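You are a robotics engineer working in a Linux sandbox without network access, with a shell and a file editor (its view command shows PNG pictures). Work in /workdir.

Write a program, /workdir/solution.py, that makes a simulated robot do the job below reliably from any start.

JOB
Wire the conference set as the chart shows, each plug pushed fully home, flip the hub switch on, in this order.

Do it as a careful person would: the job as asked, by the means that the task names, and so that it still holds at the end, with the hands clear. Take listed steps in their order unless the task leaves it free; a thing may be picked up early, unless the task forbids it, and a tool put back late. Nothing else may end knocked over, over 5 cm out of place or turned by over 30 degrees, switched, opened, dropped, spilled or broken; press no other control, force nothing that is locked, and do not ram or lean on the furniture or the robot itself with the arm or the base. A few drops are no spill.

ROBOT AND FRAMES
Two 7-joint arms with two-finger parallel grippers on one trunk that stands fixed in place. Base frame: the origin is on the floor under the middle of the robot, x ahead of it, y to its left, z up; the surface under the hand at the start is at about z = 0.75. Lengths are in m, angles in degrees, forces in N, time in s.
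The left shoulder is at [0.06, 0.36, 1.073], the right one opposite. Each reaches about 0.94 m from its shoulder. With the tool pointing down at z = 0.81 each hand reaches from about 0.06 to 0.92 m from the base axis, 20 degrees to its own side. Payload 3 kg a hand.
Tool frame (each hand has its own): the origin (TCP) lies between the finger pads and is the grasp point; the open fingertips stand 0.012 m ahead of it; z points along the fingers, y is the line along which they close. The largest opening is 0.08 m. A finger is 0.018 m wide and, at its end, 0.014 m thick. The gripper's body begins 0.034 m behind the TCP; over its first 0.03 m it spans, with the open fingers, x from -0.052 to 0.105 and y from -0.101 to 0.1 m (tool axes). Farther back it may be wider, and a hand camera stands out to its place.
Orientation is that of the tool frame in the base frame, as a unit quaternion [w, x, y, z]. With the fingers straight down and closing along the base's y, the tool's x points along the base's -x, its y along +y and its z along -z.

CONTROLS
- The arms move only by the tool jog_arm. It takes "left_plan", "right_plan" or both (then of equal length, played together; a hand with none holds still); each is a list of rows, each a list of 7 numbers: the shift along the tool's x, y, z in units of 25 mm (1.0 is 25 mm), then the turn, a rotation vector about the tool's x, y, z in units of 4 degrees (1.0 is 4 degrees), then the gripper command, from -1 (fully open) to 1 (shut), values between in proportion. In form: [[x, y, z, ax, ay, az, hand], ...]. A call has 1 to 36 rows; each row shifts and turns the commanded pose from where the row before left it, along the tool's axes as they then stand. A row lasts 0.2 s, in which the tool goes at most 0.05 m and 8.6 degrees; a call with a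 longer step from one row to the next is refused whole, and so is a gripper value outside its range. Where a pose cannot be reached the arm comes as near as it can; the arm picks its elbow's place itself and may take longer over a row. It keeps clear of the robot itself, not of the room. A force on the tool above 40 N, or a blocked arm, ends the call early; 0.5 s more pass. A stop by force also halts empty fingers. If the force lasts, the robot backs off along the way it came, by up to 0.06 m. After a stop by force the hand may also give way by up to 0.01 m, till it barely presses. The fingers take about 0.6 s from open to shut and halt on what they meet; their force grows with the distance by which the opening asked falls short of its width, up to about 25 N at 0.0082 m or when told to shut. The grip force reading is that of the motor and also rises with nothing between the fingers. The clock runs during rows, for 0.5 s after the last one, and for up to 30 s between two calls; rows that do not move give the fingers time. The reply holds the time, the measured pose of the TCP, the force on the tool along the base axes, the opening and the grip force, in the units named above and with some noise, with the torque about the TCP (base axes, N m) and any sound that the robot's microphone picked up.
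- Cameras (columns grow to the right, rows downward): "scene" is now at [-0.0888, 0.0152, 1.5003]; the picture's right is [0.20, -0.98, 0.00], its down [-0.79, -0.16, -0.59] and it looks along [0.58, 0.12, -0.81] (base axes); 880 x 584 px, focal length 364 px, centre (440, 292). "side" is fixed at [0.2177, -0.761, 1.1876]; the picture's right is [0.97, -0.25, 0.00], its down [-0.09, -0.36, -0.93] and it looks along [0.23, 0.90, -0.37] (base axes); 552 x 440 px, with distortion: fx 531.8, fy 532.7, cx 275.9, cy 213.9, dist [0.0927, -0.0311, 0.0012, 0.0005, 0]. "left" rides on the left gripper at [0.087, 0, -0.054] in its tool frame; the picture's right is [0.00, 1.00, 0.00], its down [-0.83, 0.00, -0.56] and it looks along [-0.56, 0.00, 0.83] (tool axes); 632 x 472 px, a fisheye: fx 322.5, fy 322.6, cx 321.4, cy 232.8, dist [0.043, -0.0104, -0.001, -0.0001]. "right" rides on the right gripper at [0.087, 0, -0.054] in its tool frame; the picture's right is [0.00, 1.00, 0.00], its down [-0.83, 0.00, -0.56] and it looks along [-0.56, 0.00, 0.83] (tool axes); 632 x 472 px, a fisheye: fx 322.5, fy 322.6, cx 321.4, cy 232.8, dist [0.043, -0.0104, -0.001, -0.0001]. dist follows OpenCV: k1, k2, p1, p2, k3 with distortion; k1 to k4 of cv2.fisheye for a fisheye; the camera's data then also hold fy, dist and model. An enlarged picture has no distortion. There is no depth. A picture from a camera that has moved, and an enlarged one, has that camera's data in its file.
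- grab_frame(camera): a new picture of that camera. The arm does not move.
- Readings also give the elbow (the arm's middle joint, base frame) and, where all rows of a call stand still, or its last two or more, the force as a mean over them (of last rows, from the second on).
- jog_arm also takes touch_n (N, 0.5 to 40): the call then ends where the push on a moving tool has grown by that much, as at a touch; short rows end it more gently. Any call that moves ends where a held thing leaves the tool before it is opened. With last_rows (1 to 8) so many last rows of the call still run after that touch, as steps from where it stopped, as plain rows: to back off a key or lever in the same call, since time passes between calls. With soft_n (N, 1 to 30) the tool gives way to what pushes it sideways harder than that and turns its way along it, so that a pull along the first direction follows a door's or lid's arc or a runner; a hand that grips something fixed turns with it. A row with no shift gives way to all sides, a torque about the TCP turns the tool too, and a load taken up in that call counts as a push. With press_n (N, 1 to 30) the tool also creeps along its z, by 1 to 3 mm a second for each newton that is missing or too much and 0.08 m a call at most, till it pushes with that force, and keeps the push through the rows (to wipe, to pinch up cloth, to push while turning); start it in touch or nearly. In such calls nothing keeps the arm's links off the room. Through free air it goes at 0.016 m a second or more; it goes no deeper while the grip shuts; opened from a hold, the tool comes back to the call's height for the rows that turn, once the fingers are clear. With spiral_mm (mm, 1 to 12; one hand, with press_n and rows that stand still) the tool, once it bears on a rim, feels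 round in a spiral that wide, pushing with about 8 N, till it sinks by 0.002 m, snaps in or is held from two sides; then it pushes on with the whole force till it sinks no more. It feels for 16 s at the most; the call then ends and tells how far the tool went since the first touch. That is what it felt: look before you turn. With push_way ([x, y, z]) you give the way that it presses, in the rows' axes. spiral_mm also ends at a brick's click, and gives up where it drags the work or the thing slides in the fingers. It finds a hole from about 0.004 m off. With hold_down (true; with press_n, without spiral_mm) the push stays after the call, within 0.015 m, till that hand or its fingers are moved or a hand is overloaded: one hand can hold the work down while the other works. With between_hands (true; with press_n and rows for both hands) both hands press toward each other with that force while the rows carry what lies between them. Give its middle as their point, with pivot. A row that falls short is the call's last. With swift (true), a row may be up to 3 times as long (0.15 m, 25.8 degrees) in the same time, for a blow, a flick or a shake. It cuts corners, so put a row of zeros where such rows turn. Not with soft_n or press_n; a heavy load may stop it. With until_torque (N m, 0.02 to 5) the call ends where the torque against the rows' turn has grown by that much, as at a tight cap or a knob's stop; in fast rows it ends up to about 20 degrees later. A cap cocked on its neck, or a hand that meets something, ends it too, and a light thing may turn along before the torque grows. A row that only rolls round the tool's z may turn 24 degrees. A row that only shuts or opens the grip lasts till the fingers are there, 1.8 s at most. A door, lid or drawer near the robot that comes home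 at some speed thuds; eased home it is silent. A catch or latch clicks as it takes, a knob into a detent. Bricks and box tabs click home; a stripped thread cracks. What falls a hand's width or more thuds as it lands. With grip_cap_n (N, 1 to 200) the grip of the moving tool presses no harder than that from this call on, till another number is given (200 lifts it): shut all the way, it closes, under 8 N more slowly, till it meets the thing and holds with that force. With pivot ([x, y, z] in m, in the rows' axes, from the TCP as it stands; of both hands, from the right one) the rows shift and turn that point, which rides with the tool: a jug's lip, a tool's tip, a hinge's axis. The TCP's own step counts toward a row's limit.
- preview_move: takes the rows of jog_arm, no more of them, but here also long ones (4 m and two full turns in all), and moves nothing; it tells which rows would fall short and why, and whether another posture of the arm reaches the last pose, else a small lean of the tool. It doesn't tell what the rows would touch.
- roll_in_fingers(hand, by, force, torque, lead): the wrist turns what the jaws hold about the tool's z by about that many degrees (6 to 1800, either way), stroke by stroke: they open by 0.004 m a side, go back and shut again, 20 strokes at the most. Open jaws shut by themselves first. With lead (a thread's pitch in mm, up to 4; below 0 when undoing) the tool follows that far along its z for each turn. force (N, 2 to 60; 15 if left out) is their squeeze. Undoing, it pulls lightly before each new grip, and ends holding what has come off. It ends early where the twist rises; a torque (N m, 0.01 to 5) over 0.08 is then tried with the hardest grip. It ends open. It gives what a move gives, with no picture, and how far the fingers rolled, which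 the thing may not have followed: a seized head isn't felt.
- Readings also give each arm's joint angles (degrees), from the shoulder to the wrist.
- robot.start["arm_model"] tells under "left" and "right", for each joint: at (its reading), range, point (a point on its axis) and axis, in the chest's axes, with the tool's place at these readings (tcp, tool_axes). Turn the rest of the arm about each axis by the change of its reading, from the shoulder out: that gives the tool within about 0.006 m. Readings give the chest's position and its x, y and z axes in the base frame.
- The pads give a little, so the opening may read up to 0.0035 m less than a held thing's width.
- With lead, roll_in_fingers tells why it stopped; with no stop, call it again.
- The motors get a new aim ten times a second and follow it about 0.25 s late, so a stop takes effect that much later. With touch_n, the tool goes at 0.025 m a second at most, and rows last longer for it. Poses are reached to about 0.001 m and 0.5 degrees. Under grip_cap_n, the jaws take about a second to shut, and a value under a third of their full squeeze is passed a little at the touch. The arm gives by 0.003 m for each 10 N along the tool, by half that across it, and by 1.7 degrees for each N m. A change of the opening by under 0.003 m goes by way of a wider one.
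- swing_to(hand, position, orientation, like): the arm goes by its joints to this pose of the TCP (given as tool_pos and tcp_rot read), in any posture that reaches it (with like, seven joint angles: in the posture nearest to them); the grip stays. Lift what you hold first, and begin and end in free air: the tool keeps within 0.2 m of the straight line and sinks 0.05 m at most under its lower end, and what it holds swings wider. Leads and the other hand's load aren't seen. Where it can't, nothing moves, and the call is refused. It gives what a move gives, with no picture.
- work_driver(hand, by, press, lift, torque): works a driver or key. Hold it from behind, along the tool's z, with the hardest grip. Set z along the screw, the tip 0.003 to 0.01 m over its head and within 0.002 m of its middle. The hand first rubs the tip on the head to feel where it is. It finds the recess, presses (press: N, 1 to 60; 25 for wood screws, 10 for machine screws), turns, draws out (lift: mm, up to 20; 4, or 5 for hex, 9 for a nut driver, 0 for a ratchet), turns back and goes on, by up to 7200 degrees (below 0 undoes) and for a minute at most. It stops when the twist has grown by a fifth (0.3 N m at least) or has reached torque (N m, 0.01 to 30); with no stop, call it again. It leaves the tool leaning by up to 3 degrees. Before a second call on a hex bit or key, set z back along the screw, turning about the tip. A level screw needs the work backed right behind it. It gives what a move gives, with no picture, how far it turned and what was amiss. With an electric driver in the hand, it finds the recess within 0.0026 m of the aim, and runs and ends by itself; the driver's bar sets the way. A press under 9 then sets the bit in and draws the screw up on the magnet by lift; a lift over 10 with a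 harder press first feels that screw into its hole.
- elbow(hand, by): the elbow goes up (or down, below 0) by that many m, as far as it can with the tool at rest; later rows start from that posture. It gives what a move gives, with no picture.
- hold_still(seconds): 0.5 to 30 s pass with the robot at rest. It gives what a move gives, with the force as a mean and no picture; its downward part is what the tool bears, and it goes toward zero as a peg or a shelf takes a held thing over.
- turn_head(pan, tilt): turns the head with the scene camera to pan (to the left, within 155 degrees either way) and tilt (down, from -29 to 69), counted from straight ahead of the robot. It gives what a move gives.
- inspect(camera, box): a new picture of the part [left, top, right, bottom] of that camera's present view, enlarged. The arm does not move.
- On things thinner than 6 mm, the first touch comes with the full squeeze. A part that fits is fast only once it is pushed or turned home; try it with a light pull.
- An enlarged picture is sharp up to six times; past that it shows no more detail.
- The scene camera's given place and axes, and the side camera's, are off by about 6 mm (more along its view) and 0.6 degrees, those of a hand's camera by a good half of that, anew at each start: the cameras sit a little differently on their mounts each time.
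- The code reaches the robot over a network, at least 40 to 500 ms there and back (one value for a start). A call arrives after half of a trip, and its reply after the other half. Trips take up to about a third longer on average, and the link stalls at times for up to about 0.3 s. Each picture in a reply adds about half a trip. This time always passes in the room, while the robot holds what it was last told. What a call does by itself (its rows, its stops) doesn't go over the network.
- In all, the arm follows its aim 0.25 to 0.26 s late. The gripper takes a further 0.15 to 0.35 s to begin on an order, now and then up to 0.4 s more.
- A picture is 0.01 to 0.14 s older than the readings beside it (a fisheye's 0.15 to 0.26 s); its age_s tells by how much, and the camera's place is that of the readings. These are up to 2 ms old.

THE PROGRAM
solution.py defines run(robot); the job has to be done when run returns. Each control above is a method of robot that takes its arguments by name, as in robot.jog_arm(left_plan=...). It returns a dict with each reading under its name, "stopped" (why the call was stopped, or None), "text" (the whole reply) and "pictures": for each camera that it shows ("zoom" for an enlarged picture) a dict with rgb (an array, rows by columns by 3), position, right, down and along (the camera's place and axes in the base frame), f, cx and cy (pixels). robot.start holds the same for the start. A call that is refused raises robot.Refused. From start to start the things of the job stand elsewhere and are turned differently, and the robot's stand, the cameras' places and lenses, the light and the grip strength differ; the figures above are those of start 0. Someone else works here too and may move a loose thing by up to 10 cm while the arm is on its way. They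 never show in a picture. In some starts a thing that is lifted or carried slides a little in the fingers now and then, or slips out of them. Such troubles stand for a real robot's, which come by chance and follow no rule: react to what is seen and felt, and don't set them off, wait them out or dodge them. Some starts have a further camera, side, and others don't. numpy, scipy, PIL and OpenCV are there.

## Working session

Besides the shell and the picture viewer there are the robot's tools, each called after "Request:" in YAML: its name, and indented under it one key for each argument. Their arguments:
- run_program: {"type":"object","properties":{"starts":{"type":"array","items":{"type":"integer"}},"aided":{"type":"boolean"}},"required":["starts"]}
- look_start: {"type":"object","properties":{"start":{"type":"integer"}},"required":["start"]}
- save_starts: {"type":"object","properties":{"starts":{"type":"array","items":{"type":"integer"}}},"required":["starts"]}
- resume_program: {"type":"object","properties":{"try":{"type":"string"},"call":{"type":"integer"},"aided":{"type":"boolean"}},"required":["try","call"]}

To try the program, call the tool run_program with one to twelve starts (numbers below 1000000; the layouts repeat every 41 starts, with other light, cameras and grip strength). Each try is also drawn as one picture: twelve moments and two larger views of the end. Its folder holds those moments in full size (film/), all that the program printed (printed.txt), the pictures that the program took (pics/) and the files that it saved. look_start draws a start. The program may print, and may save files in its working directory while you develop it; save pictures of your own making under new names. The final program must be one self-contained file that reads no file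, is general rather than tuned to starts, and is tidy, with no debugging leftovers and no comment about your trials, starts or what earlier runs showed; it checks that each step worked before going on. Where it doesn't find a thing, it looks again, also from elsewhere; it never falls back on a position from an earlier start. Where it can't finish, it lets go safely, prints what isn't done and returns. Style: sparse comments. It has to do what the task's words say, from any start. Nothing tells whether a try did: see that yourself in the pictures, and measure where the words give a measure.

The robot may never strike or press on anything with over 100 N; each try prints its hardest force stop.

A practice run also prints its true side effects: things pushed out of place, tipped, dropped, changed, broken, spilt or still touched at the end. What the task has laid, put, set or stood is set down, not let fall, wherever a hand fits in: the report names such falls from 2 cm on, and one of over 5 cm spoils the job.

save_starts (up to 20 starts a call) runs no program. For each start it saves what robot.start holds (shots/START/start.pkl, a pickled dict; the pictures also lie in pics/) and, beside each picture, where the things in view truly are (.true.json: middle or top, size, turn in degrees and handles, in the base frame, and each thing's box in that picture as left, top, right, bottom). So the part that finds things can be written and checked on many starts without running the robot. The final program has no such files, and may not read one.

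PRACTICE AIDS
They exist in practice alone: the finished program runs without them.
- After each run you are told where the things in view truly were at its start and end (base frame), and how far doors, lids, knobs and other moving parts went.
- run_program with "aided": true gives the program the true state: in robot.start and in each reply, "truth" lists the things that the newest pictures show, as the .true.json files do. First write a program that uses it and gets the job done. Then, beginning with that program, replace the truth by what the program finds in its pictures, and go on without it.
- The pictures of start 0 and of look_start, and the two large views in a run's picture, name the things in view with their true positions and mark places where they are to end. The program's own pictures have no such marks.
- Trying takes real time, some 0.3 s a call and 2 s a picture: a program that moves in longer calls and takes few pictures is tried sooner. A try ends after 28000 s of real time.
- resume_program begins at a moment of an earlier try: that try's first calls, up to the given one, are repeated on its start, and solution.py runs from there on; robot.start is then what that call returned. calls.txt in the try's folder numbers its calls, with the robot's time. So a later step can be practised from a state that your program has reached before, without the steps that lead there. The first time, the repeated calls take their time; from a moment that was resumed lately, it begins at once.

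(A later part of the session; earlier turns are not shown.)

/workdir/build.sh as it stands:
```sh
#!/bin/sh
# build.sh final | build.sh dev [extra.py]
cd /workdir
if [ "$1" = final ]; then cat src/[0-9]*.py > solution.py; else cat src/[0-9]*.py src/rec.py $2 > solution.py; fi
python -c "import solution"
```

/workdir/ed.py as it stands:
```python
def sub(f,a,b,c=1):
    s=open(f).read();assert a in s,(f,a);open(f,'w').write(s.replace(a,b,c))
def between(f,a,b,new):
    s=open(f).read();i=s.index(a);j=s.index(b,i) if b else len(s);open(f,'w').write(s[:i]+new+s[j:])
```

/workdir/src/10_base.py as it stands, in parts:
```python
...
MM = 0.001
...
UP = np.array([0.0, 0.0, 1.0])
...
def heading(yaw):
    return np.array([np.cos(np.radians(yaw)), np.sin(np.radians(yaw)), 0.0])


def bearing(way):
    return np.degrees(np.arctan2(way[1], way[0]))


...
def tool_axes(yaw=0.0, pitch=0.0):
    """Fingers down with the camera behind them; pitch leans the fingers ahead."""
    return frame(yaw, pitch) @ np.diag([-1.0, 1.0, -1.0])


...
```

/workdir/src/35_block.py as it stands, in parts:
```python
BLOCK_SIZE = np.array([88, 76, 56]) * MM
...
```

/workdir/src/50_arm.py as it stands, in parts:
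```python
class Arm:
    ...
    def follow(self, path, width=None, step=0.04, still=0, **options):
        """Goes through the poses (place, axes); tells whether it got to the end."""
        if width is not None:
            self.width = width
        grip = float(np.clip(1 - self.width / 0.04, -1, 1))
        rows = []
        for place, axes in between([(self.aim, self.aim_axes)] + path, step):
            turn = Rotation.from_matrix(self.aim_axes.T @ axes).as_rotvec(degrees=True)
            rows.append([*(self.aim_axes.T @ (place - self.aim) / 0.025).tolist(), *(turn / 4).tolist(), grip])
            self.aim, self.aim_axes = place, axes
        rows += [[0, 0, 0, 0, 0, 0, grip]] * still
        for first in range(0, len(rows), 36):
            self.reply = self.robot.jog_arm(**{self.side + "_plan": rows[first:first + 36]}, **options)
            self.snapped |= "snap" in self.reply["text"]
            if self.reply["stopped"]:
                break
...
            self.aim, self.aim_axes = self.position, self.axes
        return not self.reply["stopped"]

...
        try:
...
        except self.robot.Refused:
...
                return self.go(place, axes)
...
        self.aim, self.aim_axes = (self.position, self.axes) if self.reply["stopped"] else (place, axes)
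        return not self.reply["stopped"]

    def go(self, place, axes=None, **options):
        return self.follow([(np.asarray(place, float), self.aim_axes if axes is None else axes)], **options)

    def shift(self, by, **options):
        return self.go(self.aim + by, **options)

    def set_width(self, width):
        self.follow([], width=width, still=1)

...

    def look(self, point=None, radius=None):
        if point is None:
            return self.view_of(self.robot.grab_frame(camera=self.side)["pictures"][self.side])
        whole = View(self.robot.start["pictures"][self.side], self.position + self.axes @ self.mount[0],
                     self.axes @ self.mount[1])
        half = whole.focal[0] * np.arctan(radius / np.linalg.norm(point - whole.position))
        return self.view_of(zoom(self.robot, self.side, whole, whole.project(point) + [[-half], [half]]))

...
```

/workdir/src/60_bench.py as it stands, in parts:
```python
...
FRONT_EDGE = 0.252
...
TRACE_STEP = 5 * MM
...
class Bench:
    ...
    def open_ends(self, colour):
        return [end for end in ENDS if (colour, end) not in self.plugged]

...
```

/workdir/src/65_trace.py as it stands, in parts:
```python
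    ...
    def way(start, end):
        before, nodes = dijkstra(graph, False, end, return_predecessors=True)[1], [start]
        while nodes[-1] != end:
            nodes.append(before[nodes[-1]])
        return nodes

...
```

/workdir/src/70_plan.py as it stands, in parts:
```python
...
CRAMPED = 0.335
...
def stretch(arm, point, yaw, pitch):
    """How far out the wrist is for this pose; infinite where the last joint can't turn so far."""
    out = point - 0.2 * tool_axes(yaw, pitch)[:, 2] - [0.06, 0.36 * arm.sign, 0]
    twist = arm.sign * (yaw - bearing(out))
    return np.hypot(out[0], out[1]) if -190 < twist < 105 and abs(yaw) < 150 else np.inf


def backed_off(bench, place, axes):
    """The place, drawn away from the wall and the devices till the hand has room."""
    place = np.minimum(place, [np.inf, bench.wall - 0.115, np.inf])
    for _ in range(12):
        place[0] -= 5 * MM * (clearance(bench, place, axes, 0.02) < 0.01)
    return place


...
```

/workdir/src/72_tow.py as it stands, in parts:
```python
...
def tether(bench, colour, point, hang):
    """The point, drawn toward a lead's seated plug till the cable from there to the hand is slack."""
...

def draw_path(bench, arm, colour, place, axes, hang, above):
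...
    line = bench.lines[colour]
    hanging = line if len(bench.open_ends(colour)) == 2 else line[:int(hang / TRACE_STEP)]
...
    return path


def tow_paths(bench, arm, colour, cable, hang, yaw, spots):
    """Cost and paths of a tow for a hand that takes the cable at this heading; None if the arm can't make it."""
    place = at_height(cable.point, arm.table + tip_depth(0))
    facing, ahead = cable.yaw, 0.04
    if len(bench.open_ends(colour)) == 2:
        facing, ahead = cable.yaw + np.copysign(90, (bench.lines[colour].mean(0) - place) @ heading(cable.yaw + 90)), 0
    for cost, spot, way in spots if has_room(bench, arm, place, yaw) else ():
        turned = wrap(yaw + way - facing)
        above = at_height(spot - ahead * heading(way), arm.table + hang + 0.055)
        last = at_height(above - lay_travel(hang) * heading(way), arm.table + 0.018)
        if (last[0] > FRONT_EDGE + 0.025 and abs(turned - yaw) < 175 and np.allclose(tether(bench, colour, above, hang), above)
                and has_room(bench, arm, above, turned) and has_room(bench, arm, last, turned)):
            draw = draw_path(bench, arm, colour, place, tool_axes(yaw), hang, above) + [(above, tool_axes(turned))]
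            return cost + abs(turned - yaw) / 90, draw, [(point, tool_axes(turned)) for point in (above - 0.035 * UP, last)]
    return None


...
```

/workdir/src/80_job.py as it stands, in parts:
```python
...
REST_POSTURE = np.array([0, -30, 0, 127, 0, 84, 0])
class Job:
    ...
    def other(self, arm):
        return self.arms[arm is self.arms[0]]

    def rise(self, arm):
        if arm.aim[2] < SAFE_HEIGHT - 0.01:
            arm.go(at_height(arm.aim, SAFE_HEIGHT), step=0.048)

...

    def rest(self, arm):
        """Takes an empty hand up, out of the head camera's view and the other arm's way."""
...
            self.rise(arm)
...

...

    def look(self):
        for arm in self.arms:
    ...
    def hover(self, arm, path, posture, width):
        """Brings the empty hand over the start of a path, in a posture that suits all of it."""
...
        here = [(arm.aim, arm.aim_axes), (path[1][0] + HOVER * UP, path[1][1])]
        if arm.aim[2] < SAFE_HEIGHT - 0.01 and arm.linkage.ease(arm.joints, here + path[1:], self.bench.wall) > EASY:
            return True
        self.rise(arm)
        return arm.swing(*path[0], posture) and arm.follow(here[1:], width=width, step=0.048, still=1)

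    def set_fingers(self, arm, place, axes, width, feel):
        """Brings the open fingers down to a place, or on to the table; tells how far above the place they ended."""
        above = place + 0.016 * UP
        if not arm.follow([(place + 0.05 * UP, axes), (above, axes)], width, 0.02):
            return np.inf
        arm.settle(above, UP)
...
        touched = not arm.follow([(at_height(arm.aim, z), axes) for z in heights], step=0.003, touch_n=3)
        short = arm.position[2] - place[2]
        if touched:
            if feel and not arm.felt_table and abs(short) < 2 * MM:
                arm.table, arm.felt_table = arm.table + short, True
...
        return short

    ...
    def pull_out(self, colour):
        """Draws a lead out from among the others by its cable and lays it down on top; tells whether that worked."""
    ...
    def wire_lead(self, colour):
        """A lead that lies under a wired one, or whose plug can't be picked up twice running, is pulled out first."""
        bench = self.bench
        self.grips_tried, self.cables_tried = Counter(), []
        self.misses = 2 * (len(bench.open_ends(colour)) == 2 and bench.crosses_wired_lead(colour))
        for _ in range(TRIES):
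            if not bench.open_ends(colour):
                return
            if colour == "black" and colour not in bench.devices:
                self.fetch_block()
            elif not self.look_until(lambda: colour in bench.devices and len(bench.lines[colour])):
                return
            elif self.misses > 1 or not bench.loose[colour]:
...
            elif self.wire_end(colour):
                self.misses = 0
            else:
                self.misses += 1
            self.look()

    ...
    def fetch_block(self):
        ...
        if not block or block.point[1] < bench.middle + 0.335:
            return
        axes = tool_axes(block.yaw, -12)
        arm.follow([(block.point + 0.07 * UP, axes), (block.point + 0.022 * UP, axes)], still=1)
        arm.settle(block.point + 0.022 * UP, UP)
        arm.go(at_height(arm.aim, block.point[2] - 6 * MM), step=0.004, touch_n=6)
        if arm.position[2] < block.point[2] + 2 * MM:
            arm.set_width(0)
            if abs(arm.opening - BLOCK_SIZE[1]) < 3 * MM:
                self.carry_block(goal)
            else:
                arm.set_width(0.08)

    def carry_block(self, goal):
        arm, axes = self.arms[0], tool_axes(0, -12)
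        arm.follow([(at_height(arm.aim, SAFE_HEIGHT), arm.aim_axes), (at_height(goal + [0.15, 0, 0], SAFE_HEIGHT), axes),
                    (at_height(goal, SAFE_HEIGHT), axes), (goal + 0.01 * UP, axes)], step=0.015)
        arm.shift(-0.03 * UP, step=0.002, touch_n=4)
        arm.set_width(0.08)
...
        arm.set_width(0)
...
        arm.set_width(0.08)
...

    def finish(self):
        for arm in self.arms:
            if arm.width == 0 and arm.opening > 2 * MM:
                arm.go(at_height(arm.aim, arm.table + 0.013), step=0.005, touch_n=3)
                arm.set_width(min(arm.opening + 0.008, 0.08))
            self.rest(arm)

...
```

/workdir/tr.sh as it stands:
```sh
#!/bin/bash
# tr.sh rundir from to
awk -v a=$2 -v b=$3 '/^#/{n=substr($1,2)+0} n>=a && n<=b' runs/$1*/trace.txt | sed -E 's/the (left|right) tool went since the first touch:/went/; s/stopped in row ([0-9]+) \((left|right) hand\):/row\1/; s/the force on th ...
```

View /workdir/v/a.png

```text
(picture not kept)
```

```bash
cd /workdir && python - <<'E'
import sys;sys.path.insert(0,'/workdir')
from ed import *
f='src/50_arm.py'
sub(f,'''        if self.reply["stopped"] or "press_n" in options:''','''        if self.reply["stopped"] or "out of reach" in self.reply["text"]:''')
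between(f,'    def swing(','    def go(','''    def swing(self, place, axes, posture, splits=2):
        """Goes to a pose by the joints; a way that is refused is taken in halves."""
        turn = Rotation.from_matrix([self.aim_axes, axes])
        try:
            self.reply = self.robot.swing_to(hand=self.side, position=place.tolist(), like=posture.tolist(),
                                             orientation=np.roll(turn[1].as_quat(), 1).tolist())
        except self.robot.Refused:
            if not splits:
                return self.go(place, axes)
            return (self.swing((self.aim + place) / 2, turn.mean().as_matrix(), (self.joints + posture) / 2, splits - 1)
                    and self.swing(place, axes, posture, splits - 1))
        self.aim, self.aim_axes = (self.position, self.axes) if self.reply["stopped"] else (place, axes)
        return not self.reply["stopped"]

''')
f='src/80_job.py'
sub(f,'''        if min(abs(point[1] - self.other(arm).aim[1]) for point, _ in tow.draw) < 0.25:
            self.other(arm).shift([0.15, 0, 0.08], step=0.048)
''','')
between(f,'    def rest(','    def look(','''    def rest_place(self, arm):
        return np.array([0.45, self.bench.middle + 0.35 * arm.sign, 1.22])

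    def rest(self, arm):
        """Takes an empty hand up, out of the head camera's view and the other arm's way."""
        if np.linalg.norm(arm.aim - self.rest_place(arm)) > 0.03:
            self.rise(arm)
            arm.swing(self.rest_place(arm), tool_axes(), REST_POSTURE)

    def make_room(self, arm, path):
        """Takes a resting hand farther off if the other one's path comes near it."""
        place = self.rest_place(arm)
        if min(abs(point[1] - place[1]) for point, _ in path) < 0.25 and np.linalg.norm(arm.aim - place) < 0.03:
            arm.swing(place + ([0.15, 0, 0.15] if arm.side == "left" else [0.05, -0.15, 0.15]), tool_axes(), REST_POSTURE)

''')
sub(f,'''        here = [(arm.aim, arm.aim_axes), (path[1][0]''','''        self.make_room(self.other(arm), path)
        here = [(arm.aim, arm.aim_axes), (path[1][0]''')
sub(f,'''        heights = np.r_[4, 3, 2, np.arange(1.2, -5 if feel else 1, -0.8)] * MM + place[2]
''','''        heights = np.r_[4, 3, 2, np.arange(1.2, -8 if feel else 1, -0.8)] * MM + place[2]
''')
sub(f,'arm.shift(0.8 * MM * UP)','arm.shift(0.3 * MM * UP)')
sub(f,'''                self.misses = 0 if self.pull_out(colour) or len(self.cables_tried) % 3 == 0 else 2
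''','''                self.misses = 0 if self.pull_out(colour) else (self.misses + 1) % 5
''')
between(f,'        behind = np.array([goal[0] - 0.075','    def finish','''        # Held by its front, the block slides into the row without the hand meeting the camera beside it.
        arm.go(arm.position - [0.036, 0, 0.006], tool_axes(0, 12), step=0.01)
        arm.set_width(0)
        arm.go([self.bench.devices.get("white", self.bench.hub).point[0], *arm.aim[1:]], step=0.005)
        arm.set_width(0.08)
        arm.shift([-0.03, 0, 0.03], step=0.02)

''')
sub(f,'''            if abs(arm.opening - BLOCK_SIZE[1]) < 3 * MM:
                self.carry_block(goal)
            arm.set_width(0.08)''','''            if abs(arm.opening - BLOCK_SIZE[1]) < 3 * MM:
                self.carry_block(goal)
            else:
                arm.set_width(0.08)''')
f='src/72_tow.py'
between(f,'def draw_path','def tow_paths','''def draw_path(bench, arm, colour, place, axes, hang, above):
    """Up and away from the plugs, so that they slide out from under other leads; a lead that slips falls on the table."""
    line = bench.lines[colour]
    hanging = line if len(bench.open_ends(colour)) == 2 else line[:int(hang / TRACE_STEP)]
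    away = 0.2 * hang * heading(bearing(place - hanging.mean(0)))
    path = [(place, axes)]
    for share, nearest in ((0.3, FRONT_EDGE + 0.04), (0.9, FRONT_EDGE + 0.08)):
        point = place + away + share * np.array([0, np.clip(above[1] - place[1], -hang, hang), hang])
        point[0] = np.clip(point[0], nearest, 0.47)
        while stretch(arm, point, 0, 0) < CRAMPED:
            point[0] += 0.01
        path.append((backed_off(bench, tether(bench, colour, point, hang), axes), axes))
    return path


''')
E
./build.sh dev; sed -n '/def carry_block/,/def finish/p' src/80_job.py
```

```text
    def carry_block(self, goal):
        arm, axes = self.arms[0], tool_axes(0, -12)
        arm.follow([(at_height(arm.aim, SAFE_HEIGHT), arm.aim_axes), (at_height(goal + [0.15, 0, 0], SAFE_HEIGHT), axes),
                    (at_height(goal, SAFE_HEIGHT), axes), (goal + 0.01 * UP, axes)], step=0.015)
        arm.shift(-0.03 * UP, step=0.002, touch_n=4)
        arm.set_width(0.08)
        # Held by its front, the block slides into the row without the hand meeting the camera beside it.
        arm.go(arm.position - [0.036, 0, 0.006], tool_axes(0, 12), step=0.01)
        arm.set_width(0)
        arm.go([self.bench.devices.get("white", self.bench.hub).point[0], *arm.aim[1:]], step=0.005)
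        arm.set_width(0.08)
        arm.shift([-0.03, 0, 0.03], step=0.02)

    def finish(self):
```

Request:
run_program:
  starts: [53]

```text
start 53: the program ran to its end; ended at 401 s after 211 calls; force stops 0; side effects: conf white lead is still touched; picture: runs/019_start53/film.png
truly, at the start (base frame, m): black lead middle [0.332, 0.188, 0.753]; black plug middle [0.455, 0.251, 0.756], turned -77.0 degrees; black plug middle [0.473, 0.182, 0.756], turned -84.0 degrees; white lead middle [0.33, -0.055, 0.753]; white plug middle [0.462, 0.0, 0.755], turned -85.0 degrees; white plug middle [0.466, -0.081, 0.755], turned -80.0 degrees; red lead middle [0.384, -0.024, 0.752]; red plug middle [0.503, 0.04, 0.756], turned -87.0 degrees; red plug middle [0.53, -0.027, 0.756], turned -79.0 degrees; blue lead middle [0.369, 0.185, 0.754]; blue plug middle [0.507, 0.218, 0.756], turned -91.0 degrees; blue plug middle [0.504, 0.146, 0.756], turned -92.0 degrees; green lead middle [0.332, -0.185, 0.752]; green plug middle [0.468, -0.224, 0.756], turned -121.0 degrees; green plug middle [0.431, -0.286, 0.756], turned -121.0 degrees; hub switch middle [0.617, -0.042, 0.814], slid to 0.0 (shut 0.0, open 0.012)
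truly, at the end (base frame, m): black lead middle [0.465, 0.255, 0.765]; black plug middle [0.579, 0.404, 0.782], turned -90.0 degrees; black plug middle [0.574, 0.09, 0.782], turned -93.0 degrees; white lead middle [0.452, 0.345, 1.125]; white plug middle [0.409, 0.323, 1.015], turned 44.0 degrees; white plug middle [0.47, 0.336, 0.97], turned 18.0 degrees; red lead middle [0.442, 0.09, 0.764]; red plug middle [0.581, 0.173, 0.782], turned -89.0 degrees; red plug middle [0.572, 0.014, 0.782], turned -93.0 degrees; blue lead middle [0.47, 0.259, 0.756]; blue plug middle [0.569, 0.208, 0.756], turned -159.0 degrees; blue plug middle [0.555, 0.13, 0.756], turned -118.0 degrees; green lead middle [0.332, -0.185, 0.752]; green plug middle [0.468, -0.224, 0.756], turned -121.0 degrees; green plug middle [0.431, -0.286, 0.756], turned -121.0 degrees; hub switch middle [0.617, -0.042, 0.814], slid to 0.0 (shut 0.0, open 0.012)
truly, parts that move: hub switch slides from 0 (shut) to 12 (open) mm: 0 at the start, 0 to 0 on the way, 0 at the end
20:red in | 38:red in | fetch_block 82:bla in | 103:bla in | 127:pull-whi 142:pull-whi-FAIL 155:pull-whi-FAIL 168:pull-whi-FAIL 181:pull-whi-FAIL 185:pull-whi-FAIL 198:pull-whi-FAIL 211:pull-whi-FAIL ABORT
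clock 400.7 calls 211
```

```bash
cd /workdir && wc -l src/* && ./tr.sh 019 105 150
```

```text
   143 src/10_base.py
    43 src/20_mount.py
   103 src/30_socket.py
    41 src/35_block.py
   100 src/40_plug.py
    68 src/45_joints.py
   117 src/50_arm.py
   154 src/60_bench.py
    52 src/65_trace.py
   231 src/70_plan.py
   109 src/72_tow.py
    13 src/75_switch.py
   413 src/80_job.py
    59 src/base0.py
    25 src/e1.py
    29 src/e2.py
    66 src/e3.py
    95 src/e4.py
    50 src/e5.py
    68 src/rec.py
     1 src/x1.py
    17 src/x2.py
     7 src/x3.py
    28 src/x4.py
  2032 total
#106 194.2 l push_in [528. 402.8 789.7] F [-0.2, 0.7, -0.5] w 0.0113 
#107 195.2 l push_in [527.9 403. 791.2] F [-0.3, 0.0, -1.6] w 0.0113 
#108 200.3 l push_in [565.8 404.1 791. ] F [-1.5, 0.4, -1.0] w 0.0113 heard: snap touch
 > push_in True
#109 201.6 l let_go [565.8 404.1 791. ] F [-0.5, 0.1, -0.2] w 0.0192 
#110 203.1 l let_go [537. 404. 852.] F [0.2, -0.5, 0.2] w 0.0192 
#111 204.7 l wire_end [507.2 402.2 981.4] F [0.1, -0.4, 0.0] w 0.0192 [-68 -34 67 152 61 36 -49] e193 
#112 207.5 l rest [ 449.7 364. 1219.8] F [0.8, 0.1, -0.2] w 0.0192 [ 0 -30 0 127 0 84 -1] e357 
 > bench 113 plugged 4 empty 8 [0, 2, 0, 2, 2]
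 > best_tow white Tow(l [(257, -10, 762, -122), (292, -14, 846, -122), (332, -54, 1014, -122), (460, -76, 1085, -90), (460, -76, 1050, -90), (290, -76, 768, -90)])
#114 212.3 l hover [257. -9.8 979.8] F [-0.2, -0.2, 0.5] w 0.0192 [ 60 -15 2 150 0 45 -61] e359 [ 62 -14 0 149 0 45 -60]
#115 214.3 l hover [256.2 -11.7 842.9] F [-0.2, 1.3, -0.2] w 0.014 [ 59 6 3 153 -1 21 -59] e256 
 > fit_cable white S([257.2 -9.9] -122.0 0.89)
#117 216.2 l set_fingers [257.4 -11.4 778.4] F [-0.2, 0.2, 0.6] w 0.014 
#118 217.1 l set_fingers [257.3 -9.5 777.7] F [0.3, -0.1, 0.1] w 0.014 
#119 220.1 l set_fingers [257. -8.4 762.4] F [-0.4, -0.4, -0.3] w 0.014 touch
#120 221.0 l set_fingers [257. -8.4 762.4] F [-0.7, -0.1, 0.2] w 0.014 
#121 222.3 l pull_out [257. -8.4 762.4] F [0.3, 0.3, 0.6] w 0.0029 
#122 230.2 l pull_out [310.9 -33.1 926. ] F [-0.3, -0.8, -0.2] w 0.0029 
#123 238.1 l pull_out [ 404.8 -64.7 1055.6] F [0.7, 0.3, 0.1] w 0.0029 
#124 241.4 l pull_out [ 460.3 -74.8 1087.1] F [0.2, -0.4, -0.2] w 0.0029 
#125 248.3 l pull_out [288.7 -75.7 769.6] F [0.7, -0.3, 1.2] w 0.0029 
#126 249.6 l pull_out [288.5 -75.8 769.6] F [0.1, -0.4, -0.1] w 0.014 
#127 250.9 l pull_out [289.3 -74.8 809.4] F [-0.6, -0.4, 0.6] w 0.014 
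 > pull_out white True
#128 252.5 l rise [289.4 -73. 980.5] F [0.0, 0.5, -0.3] w 0.014 
#129 255.2 l rest [ 449.4 364.3 1219.9] F [0.8, -0.5, 0.0] w 0.014 [ 0 -31 0 127 0 84 0] e358 
 > bench 130 plugged 4 empty 8 [0, 0, 0, 2, 2]
#131 258.9 l look_until [ 449.8 213.6 1100. ] F [0.1, 0.0, -0.4] w 0.014 
#133 262.6 l rest [ 450.6 362.7 1220.3] F [0.1, 0.0, -0.4] w 0.014 [ 0 -30 0 127 0 84 0] e359 
#134 264.8 r look_until [ 448.8 -185.2 1100.9] F [-0.2, 0.2, -0.7] w 0.0192 
#136 267.6 r rest [ 449.7 -335.1 1220.1] F [-0.3, -0.4, -0.4] w 0.0192 [ 1 -30 2 127 1 83 2] e-358 
#137 269.9 l look_until [ 380.5 213.2 1100.6] F [-0.4, -0.1, -0.7] w 0.014 
#139 273.0 l rest [ 450.5 363.2 1219.6] F [0.5, 0.8, -0.8] w 0.014 [ 0 -30 0 127 0 84 0] e360 
#140 275.3 r look_until [ 380.1 -188.4 1100.9] F [-0.3, 0.1, -0.2] w 0.0192 
#142 278.3 r rest [ 450.1 -335.5 1220.4] F [0.3, -0.2, 0.1] w 0.0192 [ 1 -30 2 126 1 84 3] e-361 
 > best_tow white None
 > pull_out white False
 > bench 143 plugged 4 empty 8 [0, 0, 0, 2, 2]
#144 281.9 l look_until [ 452. 214.8 1097.6] F [0.4, 0.2, -0.3] w 0.014 
#146 284.7 l rest [ 450.3 363.2 1219.7] F [-0.6, 0.3, -0.4] w 0.014 [ 0 -30 0 127 0 84 -1] e358 
#147 286.8 r look_until [ 451. -186.2 1100.1] F [-0.5, -0.3, -1.4] w 0.0192 
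#149 289.6 r rest [ 450.2 -335.3 1220. ] F [0.9, 0.4, -0.3] w 0.0192 [ 1 -30 2 127 1 84 2] e-359 
#150 292.0 l look_until [ 381.9 213.3 1099.9] F [0.9, -1.4, -0.9] w 0.014 
```

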